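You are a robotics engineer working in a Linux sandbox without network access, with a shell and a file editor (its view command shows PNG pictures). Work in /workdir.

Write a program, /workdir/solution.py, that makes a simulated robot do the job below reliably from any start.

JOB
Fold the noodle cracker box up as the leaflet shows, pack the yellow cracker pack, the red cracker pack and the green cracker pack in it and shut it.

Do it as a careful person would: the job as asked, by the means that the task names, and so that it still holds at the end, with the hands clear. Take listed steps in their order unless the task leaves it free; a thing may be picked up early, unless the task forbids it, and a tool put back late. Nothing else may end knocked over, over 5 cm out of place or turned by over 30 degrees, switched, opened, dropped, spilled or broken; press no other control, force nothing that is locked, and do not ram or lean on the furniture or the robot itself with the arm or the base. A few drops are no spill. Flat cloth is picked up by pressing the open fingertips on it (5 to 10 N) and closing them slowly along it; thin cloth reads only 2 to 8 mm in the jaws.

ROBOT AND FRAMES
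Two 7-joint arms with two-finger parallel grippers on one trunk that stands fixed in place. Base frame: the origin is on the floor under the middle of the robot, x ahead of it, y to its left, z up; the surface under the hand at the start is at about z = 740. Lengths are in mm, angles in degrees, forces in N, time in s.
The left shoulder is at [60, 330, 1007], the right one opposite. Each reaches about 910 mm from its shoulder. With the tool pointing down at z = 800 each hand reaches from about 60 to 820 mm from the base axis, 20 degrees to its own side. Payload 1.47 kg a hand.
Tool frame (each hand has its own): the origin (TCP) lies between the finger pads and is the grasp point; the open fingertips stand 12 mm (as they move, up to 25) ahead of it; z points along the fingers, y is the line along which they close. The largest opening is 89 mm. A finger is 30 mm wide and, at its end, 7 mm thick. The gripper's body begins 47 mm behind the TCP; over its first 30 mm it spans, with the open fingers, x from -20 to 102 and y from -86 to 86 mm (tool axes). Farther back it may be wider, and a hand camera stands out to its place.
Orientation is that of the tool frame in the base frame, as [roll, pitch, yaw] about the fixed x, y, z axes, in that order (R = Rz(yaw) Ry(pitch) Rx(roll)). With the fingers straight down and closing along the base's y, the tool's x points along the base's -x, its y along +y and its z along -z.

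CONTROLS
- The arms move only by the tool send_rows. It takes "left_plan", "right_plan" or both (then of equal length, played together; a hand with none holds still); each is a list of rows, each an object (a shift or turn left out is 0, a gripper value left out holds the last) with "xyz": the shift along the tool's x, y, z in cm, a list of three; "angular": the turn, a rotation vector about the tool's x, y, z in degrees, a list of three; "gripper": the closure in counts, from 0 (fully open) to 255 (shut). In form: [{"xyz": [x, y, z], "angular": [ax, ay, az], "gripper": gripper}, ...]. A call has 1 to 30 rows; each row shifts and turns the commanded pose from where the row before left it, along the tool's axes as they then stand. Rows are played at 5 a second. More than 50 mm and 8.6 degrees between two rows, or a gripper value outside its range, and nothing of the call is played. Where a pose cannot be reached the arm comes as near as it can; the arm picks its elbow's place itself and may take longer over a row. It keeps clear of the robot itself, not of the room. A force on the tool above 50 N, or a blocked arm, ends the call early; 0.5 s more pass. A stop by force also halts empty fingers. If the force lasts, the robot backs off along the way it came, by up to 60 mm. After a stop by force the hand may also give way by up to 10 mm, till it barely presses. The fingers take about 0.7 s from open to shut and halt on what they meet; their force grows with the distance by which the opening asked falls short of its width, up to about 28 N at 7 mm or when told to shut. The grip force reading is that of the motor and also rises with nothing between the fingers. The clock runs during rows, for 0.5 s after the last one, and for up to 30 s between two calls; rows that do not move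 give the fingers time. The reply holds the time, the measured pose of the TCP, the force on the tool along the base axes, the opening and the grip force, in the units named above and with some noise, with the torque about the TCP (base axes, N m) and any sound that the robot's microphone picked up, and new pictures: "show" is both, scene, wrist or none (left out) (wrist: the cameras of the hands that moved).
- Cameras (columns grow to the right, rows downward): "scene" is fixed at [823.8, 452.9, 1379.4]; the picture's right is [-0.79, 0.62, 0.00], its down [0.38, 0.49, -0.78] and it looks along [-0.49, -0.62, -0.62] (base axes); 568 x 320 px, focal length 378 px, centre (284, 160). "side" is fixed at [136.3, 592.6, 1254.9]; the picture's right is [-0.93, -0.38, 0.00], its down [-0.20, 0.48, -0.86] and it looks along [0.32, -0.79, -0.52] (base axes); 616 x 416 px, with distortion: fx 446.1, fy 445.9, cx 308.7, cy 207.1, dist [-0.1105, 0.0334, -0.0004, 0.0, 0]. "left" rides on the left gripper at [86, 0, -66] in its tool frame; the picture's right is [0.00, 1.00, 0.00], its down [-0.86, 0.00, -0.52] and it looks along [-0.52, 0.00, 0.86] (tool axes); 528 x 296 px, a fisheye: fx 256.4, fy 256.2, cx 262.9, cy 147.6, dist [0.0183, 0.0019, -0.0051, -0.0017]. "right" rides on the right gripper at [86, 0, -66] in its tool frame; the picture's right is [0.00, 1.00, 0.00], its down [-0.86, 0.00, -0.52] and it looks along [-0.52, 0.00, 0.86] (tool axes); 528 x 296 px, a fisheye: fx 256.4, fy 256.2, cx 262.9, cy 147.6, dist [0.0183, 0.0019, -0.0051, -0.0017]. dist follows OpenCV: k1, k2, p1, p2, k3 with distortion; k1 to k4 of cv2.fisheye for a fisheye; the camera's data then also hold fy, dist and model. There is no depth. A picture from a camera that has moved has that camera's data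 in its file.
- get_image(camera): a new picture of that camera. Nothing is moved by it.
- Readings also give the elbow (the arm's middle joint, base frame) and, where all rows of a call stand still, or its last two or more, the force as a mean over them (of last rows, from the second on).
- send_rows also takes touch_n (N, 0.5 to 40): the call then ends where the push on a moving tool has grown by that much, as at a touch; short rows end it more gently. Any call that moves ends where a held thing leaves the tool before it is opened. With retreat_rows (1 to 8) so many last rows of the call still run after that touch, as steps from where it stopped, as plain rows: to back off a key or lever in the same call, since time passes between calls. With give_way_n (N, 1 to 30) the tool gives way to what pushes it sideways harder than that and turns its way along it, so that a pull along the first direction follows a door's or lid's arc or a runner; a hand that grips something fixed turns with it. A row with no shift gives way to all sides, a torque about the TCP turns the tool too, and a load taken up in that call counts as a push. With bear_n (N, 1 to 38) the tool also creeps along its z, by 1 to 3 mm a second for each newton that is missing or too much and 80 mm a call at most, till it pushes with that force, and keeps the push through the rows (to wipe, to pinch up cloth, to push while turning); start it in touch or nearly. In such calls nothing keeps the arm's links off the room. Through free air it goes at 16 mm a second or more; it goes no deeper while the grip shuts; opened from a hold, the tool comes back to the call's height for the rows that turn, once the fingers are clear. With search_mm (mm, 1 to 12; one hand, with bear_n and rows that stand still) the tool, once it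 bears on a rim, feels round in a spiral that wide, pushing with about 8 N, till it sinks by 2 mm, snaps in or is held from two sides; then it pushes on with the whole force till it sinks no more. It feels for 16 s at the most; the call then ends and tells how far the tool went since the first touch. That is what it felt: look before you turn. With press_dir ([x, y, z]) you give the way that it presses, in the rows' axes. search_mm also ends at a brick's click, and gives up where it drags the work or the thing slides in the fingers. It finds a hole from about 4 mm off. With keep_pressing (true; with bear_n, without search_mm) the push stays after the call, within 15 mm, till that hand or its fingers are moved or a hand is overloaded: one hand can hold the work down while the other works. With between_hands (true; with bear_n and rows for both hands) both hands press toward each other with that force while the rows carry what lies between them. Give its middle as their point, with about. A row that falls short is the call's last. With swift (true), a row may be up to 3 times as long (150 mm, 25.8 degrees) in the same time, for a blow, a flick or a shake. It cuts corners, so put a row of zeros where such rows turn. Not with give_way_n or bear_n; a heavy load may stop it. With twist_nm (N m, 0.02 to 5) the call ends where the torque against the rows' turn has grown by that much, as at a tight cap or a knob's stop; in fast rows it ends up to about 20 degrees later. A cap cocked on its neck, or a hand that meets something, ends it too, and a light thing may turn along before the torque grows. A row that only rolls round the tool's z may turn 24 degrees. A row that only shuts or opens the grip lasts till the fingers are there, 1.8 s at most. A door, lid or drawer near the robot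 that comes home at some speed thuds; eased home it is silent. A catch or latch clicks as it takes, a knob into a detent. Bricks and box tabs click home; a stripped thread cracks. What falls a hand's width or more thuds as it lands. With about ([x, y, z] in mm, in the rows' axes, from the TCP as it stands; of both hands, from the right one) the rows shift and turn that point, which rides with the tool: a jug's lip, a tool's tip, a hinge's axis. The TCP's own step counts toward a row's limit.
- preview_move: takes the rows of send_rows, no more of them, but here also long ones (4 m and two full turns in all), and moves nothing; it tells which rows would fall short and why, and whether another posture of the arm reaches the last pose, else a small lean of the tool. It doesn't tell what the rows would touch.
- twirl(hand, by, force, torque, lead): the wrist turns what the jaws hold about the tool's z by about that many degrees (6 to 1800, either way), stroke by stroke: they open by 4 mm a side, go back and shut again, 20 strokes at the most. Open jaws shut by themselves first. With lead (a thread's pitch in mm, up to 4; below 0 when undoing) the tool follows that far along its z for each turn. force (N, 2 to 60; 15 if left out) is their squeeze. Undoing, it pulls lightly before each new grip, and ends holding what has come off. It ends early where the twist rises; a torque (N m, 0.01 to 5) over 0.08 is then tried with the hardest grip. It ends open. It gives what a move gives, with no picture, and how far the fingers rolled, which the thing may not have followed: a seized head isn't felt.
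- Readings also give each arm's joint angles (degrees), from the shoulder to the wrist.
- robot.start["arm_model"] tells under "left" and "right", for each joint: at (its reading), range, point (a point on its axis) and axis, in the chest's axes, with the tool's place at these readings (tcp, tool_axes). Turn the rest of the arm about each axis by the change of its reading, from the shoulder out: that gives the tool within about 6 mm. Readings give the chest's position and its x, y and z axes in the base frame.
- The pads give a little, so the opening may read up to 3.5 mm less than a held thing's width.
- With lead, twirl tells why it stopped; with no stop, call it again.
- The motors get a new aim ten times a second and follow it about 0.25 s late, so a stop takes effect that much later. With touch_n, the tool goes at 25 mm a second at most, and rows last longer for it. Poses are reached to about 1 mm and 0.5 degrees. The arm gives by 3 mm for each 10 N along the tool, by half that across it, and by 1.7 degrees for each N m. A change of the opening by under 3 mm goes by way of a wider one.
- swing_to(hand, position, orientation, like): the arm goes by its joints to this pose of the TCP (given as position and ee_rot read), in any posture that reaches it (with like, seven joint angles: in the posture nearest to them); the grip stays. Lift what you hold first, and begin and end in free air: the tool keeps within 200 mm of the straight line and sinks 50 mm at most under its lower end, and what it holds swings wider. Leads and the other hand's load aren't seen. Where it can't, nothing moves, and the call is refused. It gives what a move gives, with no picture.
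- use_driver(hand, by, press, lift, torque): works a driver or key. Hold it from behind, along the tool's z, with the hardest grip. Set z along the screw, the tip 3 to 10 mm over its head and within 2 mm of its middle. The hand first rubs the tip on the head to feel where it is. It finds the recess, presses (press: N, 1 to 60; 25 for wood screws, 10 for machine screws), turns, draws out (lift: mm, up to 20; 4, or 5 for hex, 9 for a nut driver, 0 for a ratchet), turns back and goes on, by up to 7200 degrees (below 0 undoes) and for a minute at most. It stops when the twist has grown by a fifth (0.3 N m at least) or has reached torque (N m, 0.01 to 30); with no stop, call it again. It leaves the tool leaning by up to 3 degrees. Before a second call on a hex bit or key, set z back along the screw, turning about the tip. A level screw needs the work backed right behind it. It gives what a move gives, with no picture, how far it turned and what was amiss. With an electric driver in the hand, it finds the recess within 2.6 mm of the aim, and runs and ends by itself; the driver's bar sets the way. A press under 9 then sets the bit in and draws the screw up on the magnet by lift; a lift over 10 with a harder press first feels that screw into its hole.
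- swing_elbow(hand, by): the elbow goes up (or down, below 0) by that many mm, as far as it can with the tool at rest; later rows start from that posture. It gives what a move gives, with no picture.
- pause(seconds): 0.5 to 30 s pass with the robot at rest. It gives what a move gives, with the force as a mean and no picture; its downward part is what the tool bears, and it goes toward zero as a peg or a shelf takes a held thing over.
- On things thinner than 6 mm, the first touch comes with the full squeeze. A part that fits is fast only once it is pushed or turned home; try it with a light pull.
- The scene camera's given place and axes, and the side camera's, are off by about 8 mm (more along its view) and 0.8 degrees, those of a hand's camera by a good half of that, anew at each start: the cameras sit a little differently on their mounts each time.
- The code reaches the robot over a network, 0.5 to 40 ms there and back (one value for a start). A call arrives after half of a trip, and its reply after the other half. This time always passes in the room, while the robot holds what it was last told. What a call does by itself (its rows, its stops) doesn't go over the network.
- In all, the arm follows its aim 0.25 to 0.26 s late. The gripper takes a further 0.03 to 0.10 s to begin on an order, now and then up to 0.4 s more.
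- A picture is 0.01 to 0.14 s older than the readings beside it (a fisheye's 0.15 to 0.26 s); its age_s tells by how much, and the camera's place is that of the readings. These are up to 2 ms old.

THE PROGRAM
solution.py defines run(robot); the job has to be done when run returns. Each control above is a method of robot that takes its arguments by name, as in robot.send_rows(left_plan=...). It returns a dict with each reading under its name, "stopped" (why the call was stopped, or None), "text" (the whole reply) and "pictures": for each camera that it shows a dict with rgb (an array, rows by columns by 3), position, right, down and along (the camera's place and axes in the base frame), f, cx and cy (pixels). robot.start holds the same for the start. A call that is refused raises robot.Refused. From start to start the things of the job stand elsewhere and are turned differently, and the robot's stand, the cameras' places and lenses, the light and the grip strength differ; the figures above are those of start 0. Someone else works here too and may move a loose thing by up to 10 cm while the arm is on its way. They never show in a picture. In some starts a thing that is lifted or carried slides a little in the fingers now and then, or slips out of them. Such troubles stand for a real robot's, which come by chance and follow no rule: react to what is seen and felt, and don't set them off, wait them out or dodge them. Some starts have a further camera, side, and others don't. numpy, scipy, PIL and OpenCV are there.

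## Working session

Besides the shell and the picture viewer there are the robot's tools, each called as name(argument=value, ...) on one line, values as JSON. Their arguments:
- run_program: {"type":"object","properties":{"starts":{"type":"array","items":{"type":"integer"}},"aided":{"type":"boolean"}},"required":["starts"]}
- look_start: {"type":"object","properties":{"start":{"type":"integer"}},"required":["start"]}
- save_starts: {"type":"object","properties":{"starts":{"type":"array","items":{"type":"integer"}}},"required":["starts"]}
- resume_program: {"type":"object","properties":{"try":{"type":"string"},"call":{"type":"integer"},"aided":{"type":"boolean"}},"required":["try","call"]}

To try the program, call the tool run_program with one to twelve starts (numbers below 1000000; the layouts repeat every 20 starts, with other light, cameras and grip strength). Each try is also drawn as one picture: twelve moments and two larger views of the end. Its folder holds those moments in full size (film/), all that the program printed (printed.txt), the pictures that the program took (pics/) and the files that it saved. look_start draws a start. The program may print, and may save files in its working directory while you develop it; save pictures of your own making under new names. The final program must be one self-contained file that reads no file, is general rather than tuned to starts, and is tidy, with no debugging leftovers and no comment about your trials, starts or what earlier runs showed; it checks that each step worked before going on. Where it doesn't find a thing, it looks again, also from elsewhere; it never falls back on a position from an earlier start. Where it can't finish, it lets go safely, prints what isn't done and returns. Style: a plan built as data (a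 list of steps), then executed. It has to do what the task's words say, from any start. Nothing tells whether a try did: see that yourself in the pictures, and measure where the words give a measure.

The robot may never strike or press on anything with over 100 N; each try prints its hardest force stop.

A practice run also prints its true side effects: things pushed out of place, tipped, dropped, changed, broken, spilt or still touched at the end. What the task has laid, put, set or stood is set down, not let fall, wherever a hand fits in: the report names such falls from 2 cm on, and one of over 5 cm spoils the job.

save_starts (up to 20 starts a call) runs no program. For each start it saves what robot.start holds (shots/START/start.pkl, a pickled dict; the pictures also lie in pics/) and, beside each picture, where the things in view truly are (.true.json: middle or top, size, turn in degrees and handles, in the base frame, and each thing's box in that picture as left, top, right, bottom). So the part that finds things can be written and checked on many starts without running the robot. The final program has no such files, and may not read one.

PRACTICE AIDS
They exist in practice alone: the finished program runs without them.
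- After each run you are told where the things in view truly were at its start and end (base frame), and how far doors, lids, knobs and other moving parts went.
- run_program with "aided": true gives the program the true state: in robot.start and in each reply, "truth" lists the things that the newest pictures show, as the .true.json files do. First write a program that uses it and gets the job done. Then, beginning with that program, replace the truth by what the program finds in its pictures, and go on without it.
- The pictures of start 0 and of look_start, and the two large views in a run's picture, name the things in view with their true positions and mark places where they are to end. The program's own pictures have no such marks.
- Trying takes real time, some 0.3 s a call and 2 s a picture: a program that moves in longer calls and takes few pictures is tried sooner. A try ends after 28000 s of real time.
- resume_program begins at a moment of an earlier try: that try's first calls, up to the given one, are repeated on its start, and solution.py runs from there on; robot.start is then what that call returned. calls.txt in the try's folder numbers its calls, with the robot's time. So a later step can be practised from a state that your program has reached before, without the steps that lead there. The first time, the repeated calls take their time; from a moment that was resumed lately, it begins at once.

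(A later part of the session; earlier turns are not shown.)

```bash
cd /workdir; cat src/f_job.py
```

```text
# --------------------------------------------------------------- the job

# Places of the middle of the box at which both hands reach what they have to: x, heading.
WORK_X, WORK_HEADING = 385, 5
SHUTTING_PLACE = (372, 58)
PACK_Y, PACK_PITCH = -2, 55     # where the packs are to lie in the box
TOWARD_BOX = -100               # the left camera's azimuth with which a pack goes in without much turning

SURVEY = {
    'left': (down(300, 210, 310, 180), [27, -41, 0, 134, 0, 87, -153]),
    'right': (down(290, -200, 310, 180), [29, -42, 0, 135, 0, 87, -150]),
}
PACK_LOOKOUTS = [(300, 210, 310, 180), (430, 130, 290, 180), (420, 150, 290, 0), (440, 0, 290, -90)]
BLANK_LOOKOUTS = [(290, -200, 310, 180), (380, -260, 300, 180), (400, -300, 300, -90)]
CALIBRATION = {
    'right': [down(0, -120, 190, 90), down(50, -110, 190, 0),
              down(10, -170, 170, -70), down(-60, -150, 210, -140)],
    'left': [down(-80, 30, 210, -170), down(-30, 20, 200, -90),
             down(30, 50, 170, 0), down(-30, 60, 170, 80)],
}
OVER_BLANK = CALIBRATION['right'][0]
TOP_LOOKOUT = down(-90, 10, 170, 170, 88)
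LID_LOOKOUT, LID_LOOKOUT_JOINTS = down(-70, -110, 240, 160, 88), [28, -31, 0, 141, 0, 70, -135]
OPEN_LID = {'back wall': 33, 'lid': 21, 'near wing': 52, 'far wing': 52}
LOCKED_FRONT = {'near side': 90.5, 'far side': 90, 'near front ear': 90, 'far front ear': 90,
                'front wall': 89.5, 'wall top': 79, 'inner wall': 100}


def side_of(name):
    return -1 if name.startswith('near') else 1


def front_pad(y, z, lean, width):
    """The left hand astride the front wall, the end of its outer pad at y and z."""
    return pad_pose(vec(40, y, z), ori(0, (0, lean)), width, -Y)


def on_lid(back_wall, lid, along, inside):
    """The point so far along the lid and so far off its inner face, at these folds."""
    slope = back_wall + lid
    return vec(0, -FRONT_Y - WALL * cos(back_wall) - along * cos(slope) + inside * sin(slope),
               CARD / 2 + WALL * sin(back_wall) + along * sin(slope) + inside * cos(slope))


def along_pack(pack, toward):
    """Of the two ways along a pack to which the left camera can turn, the one nearer to this azimuth."""
    middle = outward('left', down(*pack.origin, 0))
    return min((c for c in (pack.heading, pack.heading + 180) if abs(wrap(c - middle)) < 160),
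               key=lambda c: abs(wrap(c - toward)))


def too_far_out(pack):
    """By how much a pack lies too far out for the upright left hand, or for its camera by the leaflet."""
    azimuth = along_pack(pack, TOWARD_BOX)
    camera = pack.origin + 102 * vec(cos(azimuth), sin(azimuth), 0)
    hand_out, camera_out = (np.linalg.norm((point - SHOULDER['left'])[:2]) for point in (pack.origin, camera))
    return max(hand_out - 690, min(camera_out - 690, camera[0] - 620))


class Job:
    """What is known of the box and the packs, and the steps that work on them."""

    def __init__(self, robot):
        self.arms = Arms(robot)
        self.mounts = dict.fromkeys(HANDS)
        self.folds = dict.fromkeys(PANELS, 0.0)
        self.loose = set()      # the folds that may change by themselves
        self.station = None     # where the box ought to be
        self.holding = None     # how a hand holds the box now
        self.locked = False
        self.headroom = 100
        self.packs = {}
        self.board = [BOARD_COLOUR] * 10    # the board's colours as the left camera has shown them

    # ---- looking

    def view(self, hand):
        """A picture; the left camera, which looks for the packs, has its colours balanced on the blank."""
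        view = self.arms.view(hand, self.mounts[hand])
        if hand == 'left':
            if not any(self.folds.values()):
                self.board.extend(board_colours(view, self.arms.frame))
            view.gains = BOARD_COLOUR / np.median(self.board, axis=0)
        return view

    def in_base(self, x, y, height, camera):
        return self.arms.from_base(down(x, y, self.arms.frame.origin[2] + height, camera))

    def find_box(self, hand, lookout, *unsure):
        """Find the box anew, and the folds it is unsure of; a surprise is looked at from higher up."""
        self.loose.update(unsure)
        seen = None
        for higher in (0, 50, 100):
            with suppress(OutOfReach):
                self.arms.travel(hand, shifted(lookout, Z * higher), self.headroom, settle=1)
            fit = measure_box(self.view(hand), self.arms.frame, self.folds, sorted(self.loose), unsure)
            if fit.share < (0.5 if higher == 100 and not seen else 0.6) or fit.count < 40:
                continue
            moved, self.arms.frame, seen = fit.frame.gap(self.arms.frame), fit.frame, fit.folds
            if moved < 16 and all(abs(seen[name] - self.folds[name]) < 16 for name in unsure):
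                break
        check(seen, 'the box is not to be seen')
        self.folds.update({fold: seen[fold] for name in unsure for fold in other_folds(name)[0]})

    def find_box_again(self):
        """Take the hands clear and look for the box, with the left camera once it is calibrated."""
        self.clear_hands()
        if self.mounts['left'] is None:
            self.find_box('right', OVER_BLANK)
        else:
            self.find_box('left', down(30, 80, 190, 0, 60), *self.loose & {'lid'})

    def look(self, hand, lookout, *unsure):
        self.find_box(hand, lookout, *unsure)
        check(not self.displaced(45), 'the box has been moved')

    def displaced(self, limit):
        """Whether the box is off its station; once the lid is down it may stay where it is."""
        return self.station and self.slope() < 110 and self.arms.frame.gap(self.station) > limit

    def check_fold(self, name, least):
        check(self.folds[name] >= least, f'the {name} stands at {self.folds[name]:.0f} degrees only')

    def slope(self):
        return self.folds['back wall'] + self.folds['lid']

    def look_around(self, hand, lookouts):
        views = []
        for lookout in lookouts:
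            self.arms.travel(hand, lookout, self.headroom, settle=1)
            views.append(self.view(hand))
        return views

    def fit_mounts(self, views, least):
        """The flat blank, seen from several sides, tells how each camera sits on its hand."""
        mounts = dict.fromkeys(HANDS)
        fit = fit_box(views, self.arms.frame, self.folds, {}, mounts, (14, 9, 6, 4, 2.5, 2.5, 2))
        check(fit.share > least, 'the pictures of the blank do not agree')
        self.mounts, self.arms.frame = mounts, fit.frame

    def search_packs(self, colours):
        """Look over the whole table, from one lookout after the other."""
        missing = list(colours)
        for lookout in PACK_LOOKOUTS:
            self.arms.travel('left', self.in_base(*lookout), 250, settle=1)
            view = self.view('left')
            for colour in list(missing):
                place = find_pack(view, colour, vec(450, 80, self.arms.frame.origin[2]), 330)
                if place:
                    self.packs[colour] = place
                    missing.remove(colour)
            if not missing:
                return
        raise Trouble(f'the {missing[0]} pack is not to be seen')

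    def see_pack(self, view, colour, reach):
        """Find a pack anew at or near its last place, on the table or in the box."""
        place, share = fit_pack(view, colour, self.packs[colour])
        if share < 0.85:
            place = find_pack(view, colour, self.packs[colour].origin, reach) or (share > 0.68 and place)
        if place:
            floor = CARD * self.in_box(place) - self.arms.frame.from_base(place.origin)[2]
            self.packs[colour] = fit_pack(view, colour, place.moved(0, 0, floor, 0))[0]
        return bool(place)

    def in_box(self, pack):
        return np.all(abs(self.arms.frame.from_base(pack.origin)[:2]) < (SIDE_X, FRONT_Y))

    # ---- holding

    def withdraw(self, hand):
        """Open a hand that pinches and raise it; False if the arm cannot rise from there."""
        arms = self.arms
        if 1.5 < arms.width(hand) < 26 and arms.aimed(hand).tip[2] < self.headroom:
            arms.grip(hand, 28)
        try:
            arms.rise(hand, arms.aimed(hand).tip[2] + 30 * arms.pressing(hand))
            arms.rise(hand, self.headroom)
        except Trouble:
            return False
        return True

    def let_go(self):
        """Raise both hands, the pressing one last; one that is hemmed in goes toward its shoulder."""
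        arms, self.holding = self.arms, None
        hands = sorted(('right', 'left'), key=arms.pressing)
        for hand in [hand for hand in hands if not self.withdraw(hand)]:
            if not self.withdraw(hand):
                pose = arms.aimed(hand)
                home = unit((arms.frame.from_base(SHOULDER[hand]) - pose.tip) * (1, 1, 0))
                arms.go(hand, shifted(pose, 50 * home))
                check(self.withdraw(hand), f'the {hand} hand cannot rise')

    def lower(self, hand, pose, complaint, touch=8):
        """Go down to the pose, unless the fingers meet something on the way."""
        arms = self.arms
        check(arms.go(hand, pose, touch=touch) or arms.actual(hand).tip[2] < pose.tip[2] + 2.5, complaint)

    def clear_hands(self):
        """Take the hands apart, and only then turn them."""
        self.let_go()
        ways = {}
        for hand, x, y, camera in (('left', 0, 130, 0), ('right', -20, -220, -90)):
            cameras = azimuth_and_lean(self.arms.aimed(hand).axes)[0], camera
            ways[hand] = [down(x, y, max(150, self.headroom), c) for c in cameras]
        self.arms.move(ways)
        self.arms.catch_up(*HANDS)

    def hold_down(self, hold, lookout, *unsure):
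        """Have one hand press the board to the table while the other looks from its lookout."""
        arms, hand = self.arms, hold.hand
        if self.holding != hold or not arms.pressing(hand):
            self.clear_hands()
            arms.travel(OTHER[hand], lookout, self.headroom)
            pose = at_least(down(hold.x, hold.y, 0, hold.camera, 0, hold.lean), CARD + 5)
            arms.travel(hand, at_height(pose, 65), self.headroom)
            self.lower(hand, pose, 'something is in the way of the holding hand')
            arms.reach(hand, pose)
            arms.keep_pressing(hand, 24)
            self.holding = hold
        self.look(OTHER[hand], lookout, *unsure)
        check(arms.pressing(hand) and np.linalg.norm(arms.actual(hand).tip[:2] - hold[1:3]) < 16,
              'the holding hand is not in its place')

    def pinch_front(self, x=0, lean=0):
        """Have the left hand hold the box by its finished front wall."""
        if self.holding == x:
            return
        self.clear_hands()
        self.find_box('left', down(x + 30, 110, 135, 0, 30))
        pose = down(x, 83, 27 if self.headroom > 200 else 18, 0, 28, (lean, 0))
        self.arms.reach('left', at_height(pose, 62))
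        self.lower('left', pose, 'the fingers do not fit over the front wall')
        self.arms.grip('left', 6.5, settle=3)
        self.arms.resync('left')
        check(7.3 < self.arms.width('left') < 15, 'the front wall is not in the fingers')
        self.holding = x

    def pinch_side(self, name):
        """Have the left hand hold a side wall, which sets it upright."""
        pose = down(side_of(name) * SIDE_X, 30, 14, 90, 44)
        self.arms.travel('left', at_height(pose, 62), self.headroom)
        self.lower('left', pose, f'the fingers do not fit over the {name}')
        self.arms.go('left', pose._replace(width=20), pose._replace(width=0), settle=4)
        check(self.arms.width('left') > 1.5, f'the {name} is not in the fingers')

    # ---- moving the box

    def move_box(self):
        """Bring the box to its station."""
        for _ in range(3):
            if self.arms.frame.gap(self.station) < 12:
                return
            if self.locked:
                self.pinch_front()
                self.carry_box()
            elif self.folds['near side'] > 60:
                self.clear_hands()
                self.pinch_side('near side')
                self.carry_box()
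            else:
                self.slide_blank()
        check(self.arms.frame.gap(self.station) < 25, 'the box cannot be brought to its place')

    def slide_blank(self):
        """Catch the flat blank by two notches in its outline, and slide it along the table.

        The right hand feels for the table.  The left one hovers: its notch may lie beyond the edge.
        """
        arms, heights = self.arms, dict.fromkeys(HANDS, 3.0)

        def notches(gap, lift=0):
            return {'left': [down(-113 - gap, 149.7 + gap, heights['left'] + lift, 0)],
                    'right': [down(127 + 2 * gap, -154.2 - gap, heights['right'] + lift, 126.6)]}

        self.let_go()
        arms.move(notches(6, self.headroom))
        arms.move(notches(6, 6), step=25, settle=1)
        arms.catch_up(*HANDS)
        for _ in range(8):
            arms.move(notches(6), step=2)
            missing, table = 4 - arms.force('right')[2], arms.actual('right').tip[2]
            above = arms.actual('left').tip[2] - table - 0.2 - max(arms.force('left')[2] - 1, 0) / 2.2
            if missing < 1.5 and abs(above) < 0.6:
                break
            heights['right'] -= missing / 2.2
            heights['left'] -= above + missing / 2.2 * (missing > 3)
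            check(max(arms.force(hand)[2] for hand in HANDS) < 14, 'a finger stands on the blank')
        check(missing < 1.5 and abs(table) < 2, 'the fingertips do not find the table')
        arms.move(notches(-1.5), step=4)
        start = arms.frame
        shift, turned = self.station.origin - start.origin, wrap(self.station.heading - start.heading)
        ways = {hand: [] for hand in HANDS}
        for part in np.linspace(0, 1, 7)[1:]:
            arms.frame = start.moved(*shift[:2] * part, 0, turned * part)
            for hand, (pose,) in notches(-1.5).items():
                ways[hand].append(arms.to_base(pose))
        arms.move({hand: map(arms.from_base, way) for hand, way in ways.items()}, step=10, sweep=2.5)
        arms.move(notches(1, 4), step=4)
        arms.move(notches(1, self.headroom))
        arms.catch_up(*HANDS)
        arms.travel('left', down(0, 130, 150, 0), self.headroom)
        self.find_box('right', OVER_BLANK)

    def carry_box(self):
        """Take the box to its station with the left hand, which pinches a wall."""
        pose, self.arms.frame = self.arms.aimed('left'), Frame(
            *self.station.origin[:2], self.arms.frame.origin[2], self.station.heading)
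        self.arms.go('left', pose, step=15, sweep=3)
        self.let_go()
        self.find_box('left', down(30, 110, 135, 0, 30))

    def free_y(self, front):
        """How far to the left the box may stand with this much room before the packs."""
        axes = Frame(WORK_X, 0, 0, WORK_HEADING)
        rim = [(x, y, 0) for x in np.linspace(-62, 62, 9) for y in (-26, 26)]
< truncated lines 318-521 >
...0, settle=1)
        view = self.view('left')
        for colour in PACK_COLOURS:
            self.see_pack(view, colour, 120)
        self.set_station(WORK_X + 7, np.clip(self.free_y(124), -140, -50))

    def raise_back_wall(self):
        """Swing the back wall up and crease the lid, holding them by the near wing."""
        arms = self.arms
        self.pinch_front(52, 25)
        arms.raise_elbow('left', inside=15)
        self.look('right', down(-105, -190, 130 if self.headroom < 200 else 230, 90, 70))

        def pose(back_wall, lid, width):
            tip = on_lid(back_wall, lid, 75, 16) - X * (LID_X + 8 * (width > 50))
            return Pose(tip, ori(90, (0, back_wall + lid - 35)), width)

        start = self.folds['back wall'], self.folds['lid']
        above = shifted(pose(*start, 70), on_lid(*start, 75, 70) - on_lid(*start, 75, 16))
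        for goal in (above._replace(axes=ori(90, (0, sum(start) - 18))), above, pose(*start, 70)):
            arms.go('right', goal, step=20)
            arms.raise_elbow('right', outside=20)
        arms.reach('right', pose(*start, 70))
        arms.go('right', pose(*start, 30), pose(*start, 0), step=3, settle=3)
        check(arms.width('right') > 1.5, 'the wing is not in the fingers')
        self.headroom = 240
        self.loose.update(('back wall', 'lid'))
        for angle in range(10, 91, 10):     # in short calls, within which the elbow stays in its place
            if angle > start[0]:
                arms.go('right', pose(angle, start[1] * (90 - angle) / 90, 0), step=12)
        arms.pause(1)
        self.folds.update(OPEN_LID)
        arms.go('right', *[pose(angle, 92 - angle, 0) for angle in (80, 70, 60, 50, 42, 36)],
                step=10, settle=10)
        arms.go('right', pose(42, 46, 0), pose(47, 30, 0), step=12)
        arms.go('right', pose(47, 30, 30), pose(47, 30, 70), step=5, settle=2)
        self.withdraw('left')
        arms.go('right', shifted(pose(47, 30, 70), (0, 45, 25)))
        self.let_go()
        arms.swing('right', LID_LOOKOUT, LID_LOOKOUT_JOINTS)
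        self.look('right', LID_LOOKOUT, 'lid')
        check(self.slope() > 42, 'the lid does not stay up')

    def over_pack(self, colour, height, width, camera):
        """The left hand above a pack, its camera about this way; it leans where the arm is too short."""
        pack = self.packs[colour]
        out = (pack.origin - SHOULDER['left'])[:2]
        lean = -unit(out) * np.degrees(max(np.linalg.norm(out) + 0.12 * height - 720, 0) / 270)
        return self.arms.from_base(down(*pack.origin + Z * height, along_pack(pack, camera), width, lean))

    def pack_is_there(self, colour, height, camera, within=25):
        """Look at a pack from this high above it; False if it has been moved."""
        expected = self.packs[colour]
        self.arms.travel('left', self.over_pack(colour, height, 62, camera), 60, settle=1)
        if not self.see_pack(self.view('left'), colour, 120):
            self.search_packs([colour])
        return np.linalg.norm(self.packs[colour].origin - expected.origin) < within

    def look_at_packs(self, colours):
        """The places of these packs in the box, as x, y and turn."""
        self.arms.travel('left', down(0, PACK_Y, 125, -90, 70), 110, settle=1)
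        view, places = self.view('left'), []
        for colour in colours:
            check(self.see_pack(view, colour, 60), f'the {colour} pack does not lie in the box')
            x, y, _ = self.arms.frame.from_base(self.packs[colour].origin)
            places.append((x, y, wrap(self.packs[colour].heading - self.arms.frame.heading - 90, 180)))
        return places

    def clear_of_pack(self, colour):
        """Take the box away from a pack that lies too close beside it for the fingers."""
        pack, frame = self.packs[colour], self.arms.frame
        fingers = frame.from_base(pack.to_base([(x, y, 0) for x in (-15, 15) for y in (-50, 50)]))
        if not self.in_box(pack) and np.any(np.all(abs(fingers[:, :2]) < (SIDE_X + 5, FRONT_Y + 5), axis=1)):
            self.station = frame.moved(*35 * unit((frame.origin - pack.origin)[:2]), 0, 0)
            self.move_box()
            raise Trouble(f'the {colour} pack lay too close to the box')

    def draw_pack(self, pose, shift):
        """Press the shut fingertips on a pack, just above which the pose is, and draw it along."""
        self.arms.reach('left', at_height(pose, 60))
        self.lower('left', pose, 'a pack does not lie flat')
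        self.arms.drag('left', 5, shift)
        self.arms.rise('left', 60)

    def straddle_pack(self, colour, camera):
        """Lower the open fingers round a pack; if one meets something else, draw the pack away from that."""
        arms = self.arms
        arms.reach('left', self.over_pack(colour, 55, 62, camera))
        pose = self.over_pack(colour, 14, 62, camera)
        if arms.go('left', pose, touch=6) or arms.actual('left').tip[2] < pose.tip[2] + 2.5:
            return True
        arms.go('left', shifted(arms.aimed('left'), -1.5 * Z), settle=2)    # the torque tells which finger
        across = unit(pose.axes[:, 1] * (1, 1, 0))
        away = across * np.sign(across @ np.cross(arms.torque('left'), Z))
        if self.pack_is_there(colour, 55, camera, 4) and not self.in_box(self.packs[colour]):
            self.draw_pack(self.over_pack(colour, PACK[2] + 2.5, 0, camera), 18 * away)
            self.packs[colour] = self.packs[colour].moved(*arms.frame.axes @ away * 16, 0)
        return False

    def grip_pack(self, colour, grip, camera):
        """Shut the fingers on a pack with their tips this high up its sides; gives the hand's pose."""
        arms = self.arms
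        arms.grip('left', 55)
        arms.go('left', self.over_pack(colour, grip, 55, camera), touch=6)
        arms.grip('left', 44, settle=4)
        pose = arms.aimed('left')
        if not 47 < arms.width('left') < 56:
            arms.grip('left', 70)
            raise Trouble(f'the {colour} pack is not in the fingers')
        return pose

    def pick_pack(self, colour, grip):
        """Take a pack, following it if it is moved; one that lies too far out is first set down nearer."""
        arms = self.arms
        for _ in range(4):
            self.look('left', down(30, 110, 135, 0, 62))
            pack = self.packs[colour]
            excess, home = too_far_out(pack), unit((SHOULDER['left'] - pack.origin) * (1, 1, 0))
            camera = along_pack(pack, bearing(home) if excess > 0 else TOWARD_BOX)
            if not all(self.pack_is_there(colour, height, camera) for height in (135, 55)):
                continue
            self.clear_of_pack(colour)
            if not self.straddle_pack(colour, camera):
                continue
            if excess <= 0:
                return self.grip_pack(colour, grip, camera)
            taken, shift = self.grip_pack(colour, 7, camera), home * (excess + 30)
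            lifted = shifted(taken, Z * 12)
            arms.go('left', lifted, shifted(lifted, shift @ arms.frame.axes), touch=8)
            self.packs[colour] = self.packs[colour].moved(*shift, 0)
            self.set_down(at_height(arms.aimed('left'), taken.tip[2]), np.inf)
        raise Trouble(f'the fingers do not get round the {colour} pack')

    def set_down(self, pose, leeway):
        """Lower what the left hand holds till it lies, within this of the pose, and let go of it."""
        arms = self.arms
        if arms.go('left', shifted(pose, Z * 6), touch=8, carrying=True):
            arms.go('left', shifted(pose, -Z), step=2, touch=4, carrying=True)
        check(arms.actual('left').tip[2] < pose.tip[2] + leeway, 'the pack does not go in')
        arms.grip('left', 57, settle=3)
        arms.rise('left', 70)

    def carry_pack(self, colour, taken, slot):
        """Carry the pack low, lift it over the wall, and see how it lies in the fingers."""
        arms = self.arms
        over, way = shifted(slot, Z * 62), [shifted(taken, Z * 34)]
        if taken.tip[1] > 215:
            part = (taken.tip[1] - 190) / (taken.tip[1] - slot.tip[1])
            way.append(over._replace(tip=way[0].tip + (slot.tip - taken.tip) * (part, part, 0)))
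        arms.go('left', *way, at_height(way[-1], over.tip[2]), over, step=25, settle=1, carrying=True)
        check(arms.width('left') > 47, f'the {colour} pack has slipped out')
        arms.catch_up('left')
        expected = Frame(*arms.frame.to_base((slot.tip[0], PACK_Y, CARD + 62)), arms.frame.heading + 90)
        place, share = fit_pack(self.view('left'), colour, expected)
        if share > 0.6:
            slid = arms.frame.from_base(place.origin)[1] - PACK_Y
            slot = shifted(slot, -Y * slid)
        arms.go('left', at_height(slot, over.tip[2]), carrying=True)
        self.set_down(slot, 15)

    def put_pack(self, colour, x):
        """Lay a pack in the box at this x; one that does not go in is put back where it was."""
        arms = self.arms
        self.clear_hands()
        taken = self.pick_pack(colour, 11 if x == 0 else 7)
        grip = arms.to_base(taken).tip[2] - self.packs[colour].origin[2]
        try:
            self.carry_pack(colour, taken, down(x, PACK_Y, CARD + grip, -90, 44))
        except Trouble:
            if arms.width('left') > 47:
                arms.rise('left', taken.tip[2] + 70)
                arms.reach('left', at_height(taken, arms.aimed('left').tip[2]))
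                self.set_down(taken, np.inf)
            raise
        self.packs[colour] = Frame(*arms.frame.to_base((x, PACK_Y, CARD)), arms.frame.heading + 90)
        (at_x, at_y, turned), = self.look_at_packs([colour])
        check(abs(at_x - x) < 10 and abs(at_y - PACK_Y) < 14 and abs(turned) < 7,
              f'the {colour} pack lies askew')

    def spread_packs(self, *colours):
        """Open the fingers between two packs, to make room for the third."""
        arms = self.arms
        self.look('left', down(30, 110, 135, 0, 62))
        places = self.look_at_packs(colours)
        pose = down(np.mean([x for x, _, _ in places]), PACK_Y, 17, -90)
        arms.reach('left', at_height(pose, 60), at_height(pose, 30))
        self.lower('left', pose, 'the fingers do not fit between the packs')
        arms.go('left', *[down(0, PACK_Y, 17, -90, width) for width in (20, 35, 45, 54, 62)], settle=3)
        places = self.look_at_packs(colours)
        check(all(abs(x) > 60 for x, _, _ in places), 'the packs are not far enough apart')

    def arrange_packs(self, *colours):
        """Draw the packs together in the middle of the box, out of the way of the wings and the flap."""
        self.look('left', down(30, 110, 135, 0, 62))
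        for last in (False, False, False, True):
            places = np.array(self.look_at_packs(colours))[:, :2]
            shifts = [(x, PACK_Y) for x in (0, -PACK_PITCH, PACK_PITCH)] - places
            if np.all(abs(shifts) < (8 if last else 4)):
                return
            check(not last, 'the packs cannot be drawn into their places')
            for (x, y), shift in zip(places, np.clip(shifts, -24, 24)):
                if max(abs(shift)) > 3:
                    pose = down(np.clip(x, -58, 58), y, CARD + PACK[2] + 2.5, -90)
                    self.draw_pack(pose, vec(*shift, 0) + 1.5 * unit(vec(*shift, 0)))
            self.find_box('left', down(30, 110, 135, 0, 62))

    def bring_box_forward(self):
        self.set_station(*SHUTTING_PLACE)

    def tuck_wings(self):
        """Both hands squeeze the wings in, and take the lid down by them."""
        arms, start = self.arms, (self.folds['back wall'], self.folds['lid'])

        def both(*stages, **options):
            """A stage: the two folds, half the gap between the hands, their place on the wings, a shift."""
            ways = {hand: [] for hand in HANDS}
            for back_wall, lid, x, inside, shift in stages:
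                for hand, sign in zip(HANDS, (1, -1)):
                    lean = np.interp(back_wall + lid, (60, 110), (5, 13))
                    beside = vec(sign * (x + 14.5 * cos(lean)), 0, -14.5 * sin(lean))
                    tip = on_lid(back_wall, lid, 125, inside) + beside + shift
                    ways[hand].append(Pose(tip, ori(180, (sign * lean, 0)), 0))
            arms.move(ways, **options)

        ahead = on_lid(*start, 125, 18)[1] + 60
        arms.travel('left', down(100, 60, self.headroom, 0), self.headroom)
        arms.travel('left', down(140, ahead + 10, 205, 180), 205)
        both((*start, 135, 18, (0, 55, 20)), settle=1)
        arms.catch_up(*HANDS)
        both((*start, 131, 18, 0), step=20)
        both((*start, 117, 18, 0), (*start, 107, 21, 0), (*start, 93, 23, 0), step=5, settle=2)
        check(arms.force('left')[0] > 2.5 and arms.force('right')[0] < -2.5,
              'the wings are not between the hands')
        both(*[(back_wall, lid, 93, 23, Y * lead) for back_wall, lid, lead in (
            (42, 38, 0), (48, 50, 0), (57, 51, 2), (65, 52, 6), (74, 53, 12), (82, 54, 18),
            (90, 56, 22), (90, 64, 22), (90, 71, 22), (90, 78, 22)) if back_wall + lid > sum(start)], step=6)
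        both((90, 78, 102, 23, Y * 22), (90, 78, 125, 23, (0, 22, 5)), (90, 78, 130, 23, (0, 22, 60)),
             step=10)
        arms.frame = arms.frame.moved(*arms.frame.axes @ Y * 18, 0)
        self.folds.update({'back wall': 90, 'lid': 80, 'near wing': 89, 'far wing': 89,
                           'near back ear': 90, 'far back ear': 90})
        self.loose = {'back wall', 'lid'}
        arms.travel('left', down(100, 135, 200, 180), 200)

    def shut_lid(self):
        """Tuck the wings in, then press the lid down, which takes its flap in behind the front wall."""
        arms = self.arms
        self.clear_hands()
        self.look('right', LID_LOOKOUT, 'lid')
        if self.slope() < 110:
            self.tuck_wings()
            self.look('right', TOP_LOOKOUT, 'lid')
        else:
            arms.go('left', down(90, 200, self.headroom, 0))
        check(self.slope() > 130, 'the wings have not gone in')
        way = [down(-20, *on_lid(90, lid, 130, 0.3)[1:], 180)
               for lid in np.linspace(min(self.slope() - 102, 68), 90, 4)]
        arms.travel('right', way[0], self.headroom)
        check(arms.go('right', *way, step=5, settle=5, touch=20) or arms.actual('right').tip[2] < 53,
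              'something keeps the lid from shutting')
        self.folds.update({'back wall': 90, 'lid': 90})
        self.look('right', TOP_LOOKOUT, 'lid')
        check(self.slope() > 174, 'the lid stands ajar')

    def see_shut(self):
        """Look at the lid and at both wings; a lid that has come up is pressed down again."""
        self.look('left', down(70, 60, 150, 0, 70), 'far wing')
        self.clear_hands()
        self.look('right', TOP_LOOKOUT, 'near wing', 'lid')
        if self.slope() < 174:
            self.shut_lid()
        for name in ('near wing', 'far wing'):
            self.check_fold(name, 75)
```

```bash
cd /workdir; cat src/a_geom.py src/b_model.py src/g_plan.py
```

```text
"""Fold a FEFCO 0426 box from its flat blank, pack three cracker packs and shut it.

The job is the list PLAN at the end of this file.  The hand cameras find the box by fitting
a jointed model of its panels to the edges in their pictures, which also tells the folds' angles.

Lengths are in mm, angles in degrees, forces in N.  Most places are given in
the box frame: origin under the middle of the floor panel, on the table; Y
toward the front wall, X toward the far side wall, Z up.
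"""
import re
from collections import namedtuple
from contextlib import suppress

import cv2
import numpy as np
from scipy.spatial.transform import Rotation


class Trouble(Exception):
    """A step did not work."""


class OutOfReach(Trouble):
    """An arm has stopped short of a pose."""


def check(condition, complaint):
    if not condition:
        raise Trouble(complaint)


# --------------------------------------------------------------- geometry

def vec(*values):
    return np.array(values, float)


X, Y, Z = np.eye(3)


def unit(v):
    return v / np.maximum(np.linalg.norm(v, axis=-1, keepdims=True), 1e-9)


def sin(a):
    return np.sin(np.radians(a))


def cos(a):
    return np.cos(np.radians(a))


def wrap(a, period=360):
    return (a + period / 2) % period - period / 2


def bearing(v):
    return np.degrees(np.arctan2(v[1], v[0]))


def turn(rotvec):
    return Rotation.from_rotvec(rotvec, degrees=True).as_matrix()


def rotvec(matrix):
    return Rotation.from_matrix(matrix).as_rotvec(degrees=True)


def ori(camera, lean=(0, 0)):
    """Fingers down, the hand's camera toward this azimuth, its body leaning this way."""
    return turn([-lean[1], lean[0], 0]) @ turn(Z * camera) @ np.diag([1., -1, -1])


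def azimuth_and_lean(axes):
    """The inverse of ori."""
    up = -axes[:, 2]
    lean = unit(up[:2]) * np.degrees(np.arccos(min(up[2], 1)))
    return bearing(turn([-lean[1], lean[0], 0]).T @ axes[:, 0]), lean


class Frame:
    """A place with a heading, which may point downhill by a pitch."""

    def __init__(self, x, y, z, heading, pitch=0):
        self.origin, self.heading, self.pitch = vec(x, y, z), heading, pitch
        self.axes = turn(Z * heading) @ turn(Y * pitch)

    def to_base(self, points):
        return self.origin + np.asarray(points, float) @ self.axes.T

    def from_base(self, points):
        return (np.asarray(points, float) - self.origin) @ self.axes

    def moved(self, dx, dy, dz, turned):
        return Frame(*(self.origin + (dx, dy, dz)), self.heading + turned, self.pitch)

    def gap(self, other):
        """How far a point of the box may lie from its place in the other frame."""
        turned = np.radians(abs(wrap(self.heading - other.heading)))
        return np.linalg.norm((self.origin - other.origin)[:2]) + 130 * turned


# --------------------------------------------------------------- the box

CARD = 3.0                      # thickness of the board
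SIDE_X, FRONT_Y = 101.5, 86.5   # the floor's creases
WALL = 48.3                     # height of the sides, the front and the back wall
TOP_Y, INNER_Y = 134.8, 141.9   # the creases of the wall top
INNER = 46.3                    # height of the inner wall, without its tabs
EAR_Y = 83.3                    # the creases of the ears
LID_X, LID_Y, FLAP_Y = 97.0, -134.8, -297.7
WING, FLAP = 40.4, 40.7
PACK, LABEL = vec(125, 52, 20), 29    # a pack, and the band round its middle
PACK_COLOURS = ('yellow', 'red', 'green')

Panel = namedtuple('Panel', 'parent crease out outline')


def strip(half_width, y0, y1):
    return [(-half_width, y0), (half_width, y0), (half_width, y1), (-half_width, y1)]


def make_panels():
    """Each panel of the flat blank: a point on its crease, the way out from it, its outline."""
    panels = {
        'floor': Panel(None, None, None, strip(SIDE_X, -FRONT_Y, FRONT_Y)),
        'front wall': Panel('floor', Y * FRONT_Y, Y, strip(SIDE_X, FRONT_Y, TOP_Y)),
        'wall top': Panel('front wall', Y * TOP_Y, Y, strip(98.8, TOP_Y, INNER_Y)),
        'inner wall': Panel('wall top', Y * INNER_Y, Y,
                            [(-98.8, INNER_Y), (98.8, INNER_Y),
                             (96.2, INNER_Y + INNER), (-96.2, INNER_Y + INNER)]),
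        'back wall': Panel('floor', -Y * FRONT_Y, -Y, strip(SIDE_X, LID_Y, -FRONT_Y)),
        'lid': Panel('back wall', Y * LID_Y, -Y, strip(LID_X, FLAP_Y, LID_Y)),
        'flap': Panel('lid', Y * FLAP_Y, -Y,
                      [(-93, FLAP_Y), (93, FLAP_Y), (82, FLAP_Y - FLAP), (-82, FLAP_Y - FLAP)]),
    }
    rim = SIDE_X + WALL
    wing = [(0, 6), (10.5, 9.5), (21, 18), (32.5, 33.5), (WING, 49.5), (WING, 142), (0, 157.3)]
    shapes = [
        ('side', 'floor', (SIDE_X, 0), (1, 0),
         [(SIDE_X, -EAR_Y), (rim, -EAR_Y), (rim, EAR_Y), (SIDE_X, EAR_Y)]),
        ('front ear', '{} side', (0, EAR_Y), (0, 1),
         [(105, EAR_Y), (rim, EAR_Y), (147, 126.5), (136.5, 143.2), (105, 143.2)]),
        ('back ear', '{} side', (0, -EAR_Y), (0, -1),
         [(105, -EAR_Y), (rim, -EAR_Y), (146.7, -122), (137.5, -139.3), (105, -139.3)]),
        ('wing', 'lid', (LID_X, 0), (1, 0), [(LID_X + d, LID_Y - s) for d, s in wing]),
    ]
    for which, sign in (('near', -1), ('far', 1)):
        for name, parent, crease, out, outline in shapes:
            panels[f'{which} {name}'] = Panel(
                parent.format(which), vec(sign * crease[0], crease[1], 0),
                vec(sign * out[0], out[1], 0), [(sign * x, y) for x, y in outline])
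    return panels


PANELS = make_panels()


def place_panels(folds):
    """Where each panel's middle plane lies in the box frame, as axes and offset."""
    placed = {}
    for name, panel in PANELS.items():
        if panel.parent is None:
            placed[name] = np.eye(3), Z * CARD / 2
        else:
            axes, offset = placed[panel.parent]
            fold = turn(np.cross(panel.out, Z) * folds[name])
            placed[name] = axes @ fold, offset + axes @ (panel.crease - fold @ panel.crease)
    return placed


def borders(name):
    """The straight borders of a panel: start, end and outward normal."""
    corners = np.array([(x, y, 0.) for x, y in PANELS[name].outline])
    starts, ends = corners, np.roll(corners, -1, axis=0)
    normals = unit(np.cross(ends - starts, Z))
    normals *= np.sign(np.sum(normals * (starts - corners.mean(0)), axis=1))[:, None]
    return starts, ends, normals


BORDERS = {name: borders(name) for name in PANELS}


def sample_borders(spacing):
    """Points along all borders: panel number, place, outward normal, whether it is a cut edge."""
    rows = []
    for number, name in enumerate(PANELS):
        creases = [p for n, p in PANELS.items() if p.parent and name in (n, p.parent)]
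        for start, end, normal in zip(*BORDERS[name]):
            cut = not any(abs(normal @ p.out) > 0.999 and abs((start - p.crease) @ p.out) < 0.1
                          for p in creases)
            count = max(1, int(np.linalg.norm(end - start) / spacing))
            rows += [(number, start + (end - start) * (i + 0.5) / count, normal, cut)
                     for i in range(count)]
    return [np.array(column) for column in zip(*rows)]


EDGE_SPACING = 6
EDGE_PANEL, EDGE_POINT, EDGE_NORMAL, EDGE_CUT = sample_borders(EDGE_SPACING)
EDGE_TANGENT = np.cross(Z, EDGE_NORMAL)


def board_depth(placed, eye, points):
    """How far along each ray from the eye through a point the board is first met (1: at it)."""
    nearest = np.full(len(points), np.inf)
    for name, (axes, offset) in placed.items():
        start, rays = (eye - offset) @ axes, (points - eye) @ axes
        corners, _, normals = BORDERS[name]
        normals = np.vstack([normals, Z, -Z])
        limits = np.r_[np.sum(corners * normals[:-2], axis=1), CARD / 2, CARD / 2] - normals @ start
        rates = rays @ normals.T + 1e-9
        enters = np.where(rates < 0, limits / rates, 0).max(axis=1)
        leaves = np.where(rates > 0, limits / rates, np.inf).min(axis=1)
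        nearest = np.where(enters < leaves, np.minimum(nearest, enters), nearest)
    return nearest


# --------------------------------------------------------------- the plan

PLAN = [
    ('find the blank and the packs', Job.survey),
    ('slide the blank to where both hands reach it', Job.place_blank),
    ('calibrate the hand cameras', Job.calibrate),
    ('fold up the near side', Job.fold_panel, 'near side'),
    ('fold up the far side', Job.fold_panel, 'far side'),
    ('turn in the far front ear', Job.fold_ear, 'far front ear'),
    ('turn in the near front ear', Job.fold_ear, 'near front ear'),
    ('crease the inner wall', Job.fold_panel, 'inner wall'),
    ('raise the front wall', Job.raise_front_wall),
    ('fold the inner wall over the ears and lock its tabs', Job.lock_front_wall),
    ('press the front wall firm', Job.firm_front_wall),
    ('move the box to where both hands reach the lid', Job.make_room_for_lid),
    ('turn in the near back ear', Job.fold_ear, 'near back ear'),
    ('turn in the far back ear', Job.fold_ear, 'far back ear'),
    ('crease the far wing', Job.fold_panel, 'far wing'),
    ('crease the near wing', Job.fold_panel, 'near wing'),
    ('crease the flap', Job.fold_panel, 'flap'),
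    ('raise the back wall and the lid', Job.raise_back_wall),
    ('pack the yellow pack', Job.put_pack, 'yellow', -40),
    ('pack the red pack', Job.put_pack, 'red', 40),
    ('make room between them', Job.spread_packs, 'yellow', 'red'),
    ('pack the green pack', Job.put_pack, 'green', 0),
    ('draw the packs together', Job.arrange_packs, 'green', 'yellow', 'red'),
    ('move the box to where both hands reach the wings', Job.bring_box_forward),
    ('shut the lid with its wings and flap inside', Job.shut_lid),
    ('press the front wall firm again', Job.firm_front_wall),
    ('see that the box has stayed shut', Job.see_shut),
]
ATTEMPTS = 4


def attempt(job, goal, action, *arguments):
    """Do one step; after a trouble, let go, find the box again and start the step anew."""
    for tries in range(ATTEMPTS):
        try:
            if tries and job.station:
                job.find_box_again()
            if job.displaced(30):
                job.move_box()
            action(job, *arguments)
            return True
        except Trouble as trouble:
            print(f'Could not {goal}: {trouble}.')
    return False


def run(robot):
    job, steps = Job(robot), list(PLAN)
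    while steps and attempt(job, *steps[0]):
        steps.pop(0)
    try:
        job.let_go()
    except Trouble as trouble:
        print(f'Could not raise the hands: {trouble}.')
    if steps:
        print('Not done: ' + '; '.join(step[0] for step in steps) + '.')
    else:
        print('The box is packed and shut.')
```

```bash
cd /workdir; (time python3 dev/evl.py 081 neg) 2>&1 | tail -30
```

```text
0 of 113

real	0m22.218s
user	0m22.141s
sys	0m0.268s
```

```bash
cd /workdir; sed -n 315,525p src/f_job.py
```

```text
        """How far to the left the box may stand with this much room before the packs."""
        axes = Frame(WORK_X, 0, 0, WORK_HEADING)
        rim = [(x, y, 0) for x in np.linspace(-62, 62, 9) for y in (-26, 26)]
        points = axes.from_base(np.vstack([pack.to_base(rim) for pack in self.packs.values()]))
        return min(points[abs(points[:, 0]) < 125, 1], default=1000) - front

    def set_station(self, x, y):
        self.station = Frame(x, y, self.arms.frame.origin[2], WORK_HEADING)
        self.move_box()

    # ---- the steps

    def find_blank(self):
        self.arms.frame = Frame(0, 0, TABLE, 0)
        for hand, (pose, joints) in SURVEY.items():
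            self.arms.swing(hand, pose, joints)
        for lookout in BLANK_LOOKOUTS:
            self.arms.travel('right', self.in_base(*lookout), 250, settle=1)
            view = self.view('right')
            frame = search_box(view, Frame(430, -180, TABLE, 0), self.folds, 240, range(0, 360, 6))
            fit = measure_box(view, frame, self.folds, (), ())
            if fit.share > 0.5 and fit.count > 100:
                self.arms.frame = Frame(*fit.frame.origin, wrap(fit.frame.heading))
                return
        raise Trouble('the blank is not to be seen')

    def survey(self):
        """Find the blank, look at it from three sides to know its place well, and find the packs."""
        self.find_blank()
        lookouts = CALIBRATION['right'][1], OVER_BLANK, self.in_base(*BLANK_LOOKOUTS[0])
        self.fit_mounts(self.look_around('right', lookouts), 0.55)
        self.search_packs(PACK_COLOURS)

    def place_blank(self):
        self.set_station(WORK_X, np.clip(self.free_y(226), -240, -100))

    def calibrate(self):
        views = []
        self.arms.travel('left', down(0, 130, 150, 0), self.headroom)
        for hand, lookouts in CALIBRATION.items():
            views += self.look_around(hand, lookouts)
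            self.clear_hands()
        self.fit_mounts(views, 0.75)

    def fold_panel(self, name):
        """Lift a panel that lies on the table, and crease it."""
        lift, hinge = LIFTS[name], Hinge(self.arms, name)
        lookout = down(*(hinge.point + hinge.out * 25)[:2], 125, lift.camera, 70)
        self.hold_down(lift.hold, lookout, *self.loose & {name})
        angle = self.folds[name] if self.folds[name] > 20 else 0
        for _ in range(3):
            if angle <= 6:
                self.folds[name] = angle = hinge.pry()
                self.hold_down(lift.hold, lookout)
        self.loose.add(name)
        check(angle > 6, f'the {name} does not come up')
        hinge.stand_up(angle)
        hinge.fold_over()
        ears = [ear for ear, panel in PANELS.items() if panel.parent == name]
        if ears:
            hinge.lean_out()
        hinge.leave()
        self.folds[name] = lift.rest
        self.folds.update(dict.fromkeys(ears, -35))
        self.loose.update(ears)
        self.look(hinge.hand, lookout, name)
        self.check_fold(name, lift.least)

    def fold_ear(self, name):
        """One finger backs the side wall while the other sweeps the ear round and squeezes it."""
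        sign, end = side_of(name), PANELS[name].out
        hand, lookout = 'left' if end[1] > 0 else 'right', down(sign * 105, end[1] * 140, 125, 0, 60)
        if hand == 'left':
            self.hold_down(FLOOR_HOLD, lookout)
        else:
            self.pinch_front()
            self.look(hand, lookout)
        side, backing = PANELS[name].parent, vec(sign * SIDE_X, 0, CARD / 2) + end * (EAR_Y - 25)

        def pose(angle, width, height, gap=0, upright=False):
            wall, tilt = (91, 0) if upright else (np.clip(self.folds[side], 80, 92), 4)
            up, inward = vec(sign * cos(wall), 0, sin(wall)), vec(-sign * sin(wall), 0, cos(wall))
            pad = backing - inward * (2 + gap + 15 * cos(angle) + 9 * max(-sin(angle), 0)) + up * height
            across = end * cos(angle) + (inward * cos(tilt) + up * sin(tilt)) * sin(angle)
            axes = ori(sign * end[1] * angle, (sign * (90 - wall + tilt), 0))
            return at_least(Pose(pad + across * width / 2, axes, width), 3)

        self.arms.reach(hand, pose(-50, 58, 85, 7), pose(-50, 58, 60, 7))
        self.loose.add(name)
        swept = self.arms.go(hand, pose(-50, 58, 12, 7), pose(-25, 56, 10, 4), pose(0, 57, 8),
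                             pose(20, 58, 8), pose(45, 56, 8), pose(70, 44, 14), step=12, touch=8)
        check(swept, f'the {name} jams')
        self.arms.go(hand, pose(90, 14, 20, -1, True), step=12, settle=3)
        self.arms.go(hand, pose(90, 18, 40, 1, True), pose(90, 18, 85, 1, True), step=20)
        self.folds.update({name: 88, side: max(self.folds[side], 89)})
        self.look(hand, lookout, name)
        self.check_fold(name, 72)

    def raise_front_wall(self):
        """Pull the front wall up by the inner wall, which stands on it like a handle."""
        lookout = down(20, 150, 125, 0, 60)
        self.hold_down(FLOOR_HOLD, lookout)

        def pose(angle, width):
            lean, radius = angle / 3, INNER_Y - FRONT_Y
            return down(0, FRONT_Y + radius * cos(angle) - 18 * sin(lean),
                        CARD / 2 + radius * sin(angle) + 18 * cos(lean), 0, width, (0, -lean))

        self.arms.reach('left', down(0, 150, 75, 0, 60), down(0, 148, 19.5, 0, 60), step=20)
        self.arms.go('left', pose(0, 30), pose(0, 0), step=4, settle=2)
        check(self.arms.width('left') > 1.5, 'the inner wall is not in the fingers')
        self.arms.go('left', *[pose(angle, 0) for angle in (10, 20, 30, 40, 50, 60, 45, 30)],
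                     pose(30, 70), step=8, settle=2)
        self.folds.update({'front wall': 24, 'inner wall': 67})
        self.look('left', lookout, 'front wall')
        self.check_fold('front wall', 12)

    def roll_inner_wall(self):
        """The outer finger holds the front wall up; the inner one takes the inner wall round."""
        arms, angle, radius = self.arms, self.folds['front wall'], INNER_Y - FRONT_Y
        behind = FRONT_Y + radius * cos(angle) + 10
        low = min(radius * sin(angle) - 6, 36)
        arms.travel('left', front_pad(behind + 2, 75, 3, 70), self.headroom)
        arms.reach('left', front_pad(behind, low, 3, 70), step=15)
        way = [front_pad(FRONT_Y + radius * cos(t), radius * sin(t) - 9, 3, 70)
               for t in (28, 36, 44, 52) if t > angle]
        arms.go('left', *way, front_pad(min(108, behind), 37, 3, 70), front_pad(90.5, 36, 3, 70),
                front_pad(91.5, 36, 52, 70), step=8)
        for height, lean, width in ((36.3, 49, 46.5), (39.4, 40, 40.8), (39.9, 28, 37.5), (36.7, 16, 34.2),
                                    (31, 6, 30.9), (26, 0, 27.5), (21, 0, 22), (18, 0, 17), (17, 0, 13.4)):
            arms.go('left', front_pad(89, height, lean, width), step=4, sweep=5)
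            check(arms.force('left')[2] < 22, 'the inner wall jams on an ear')
        arms.go('left', front_pad(89, 16, 0, 10), front_pad(83, 16, 0, 0), settle=3)
        for height in (11, 10, 9, 8):
            arms.go('left', front_pad(83, height, 0, 0), step=2, settle=8)
            if arms.width('left') < 13:
                return
        raise Trouble('the inner wall does not close on the ears')

    def press_tabs_home(self):
        """The right hand presses the wall top flat while the left one guides the inner wall."""
        arms, self.holding = self.arms, None
        arms.rise('right', 35)
        arms.rise('right', 95)
        arms.resync('left')
        guide = arms.aimed('left')
        thumb = down(-66, guide.tip[1] + 2.5, 56.5, 90, 0, (-18, 6))
        arms.go('right', down(-40, -110, 100, -90), down(-80, -90, 100, 90))
        arms.reach('right', shifted(thumb, (-14, -45, 22)), shifted(thumb, Z * 7))
        arms.go('right', thumb, step=3)
        arms.heard, depth = '', 0

        def press(width):
            nonlocal depth
            depth += np.clip((42 - np.linalg.norm(arms.force('right'))) / 5, -1, 3)
            arms.move({'left': [at_height(guide, max(guide.tip[2] - 0.8 * depth, 4))._replace(width=width)],
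                       'right': [shifted(thumb, vec(-0.2, -0.3, -1) * depth)]}, step=2, settle=1)

        for width in [7.5] * 8 + [0] * 3 + [7.5] * 2:
            press(width)
            if 'click' in arms.heard:
                break
        for _ in range(3):
            press(13)
        arms.pause(2)
        arms.go('right', thumb, shifted(thumb, (-10, -45, 6)), down(-80, -110, 100, 90), step=20)
        return 'click' in arms.heard

    def lock_front_wall(self):
        """The sides have to stand upright: leaning out they stop the inner wall, leaning in the wall top."""
        lookout = down(20, 150, 125, 0, 60)
        self.hold_down(FLOOR_HOLD, lookout, 'front wall')
        for name in ('near side', 'far side'):
            self.arms.go('left', down(0, 125, self.headroom + 10, 90, 44))      # round the holding hand
            self.pinch_side(name)
            self.withdraw('left')
        unlocked = {**self.folds, 'front wall': 52, 'wall top': 25, 'inner wall': 80}, set(self.loose)
        try:
            self.roll_inner_wall()
            clicked = self.press_tabs_home()
            if not clicked:
                self.arms.grip('left', 70)
            self.let_go()
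            self.folds.update(LOCKED_FRONT)
            self.loose -= set(LOCKED_FRONT)
            self.look('left', lookout, 'front wall')
            check(self.folds['front wall'] > (70 if clicked else 78), 'the tabs are not in their slots')
        except Trouble:
            self.folds, self.loose = unlocked
            raise
        self.folds.update(LOCKED_FRONT)
        self.loose -= set(LOCKED_FRONT)
        self.locked = True

    def firm_front_wall(self):
        """Press the wall top flat, which drives the tabs fully home; each pinch of the wall eases them up."""
        arms, pose = self.arms, down(0, FRONT_Y, 58, -90, 0, (0, -3))
        self.clear_hands()
        arms.reach('left', at_height(pose, 110), pose, step=20)
        arms.keep_pressing('left', 38)
        arms.pause(8)
        check(abs(arms.actual('left').tip[2] - 50) < 3, 'the finger does not bear on a flat wall top')
        self.let_go()

    def make_room_for_lid(self):
        """Move the box as far to the left as the packs allow, so that the left hand reaches the lid."""
        self.arms.travel('left', self.in_base(*PACK_LOOKOUTS[1]), 250, settle=1)
        view = self.view('left')
        for colour in PACK_COLOURS:
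            self.see_pack(view, colour, 120)
        self.set_station(WORK_X + 7, np.clip(self.free_y(124), -140, -50))
```

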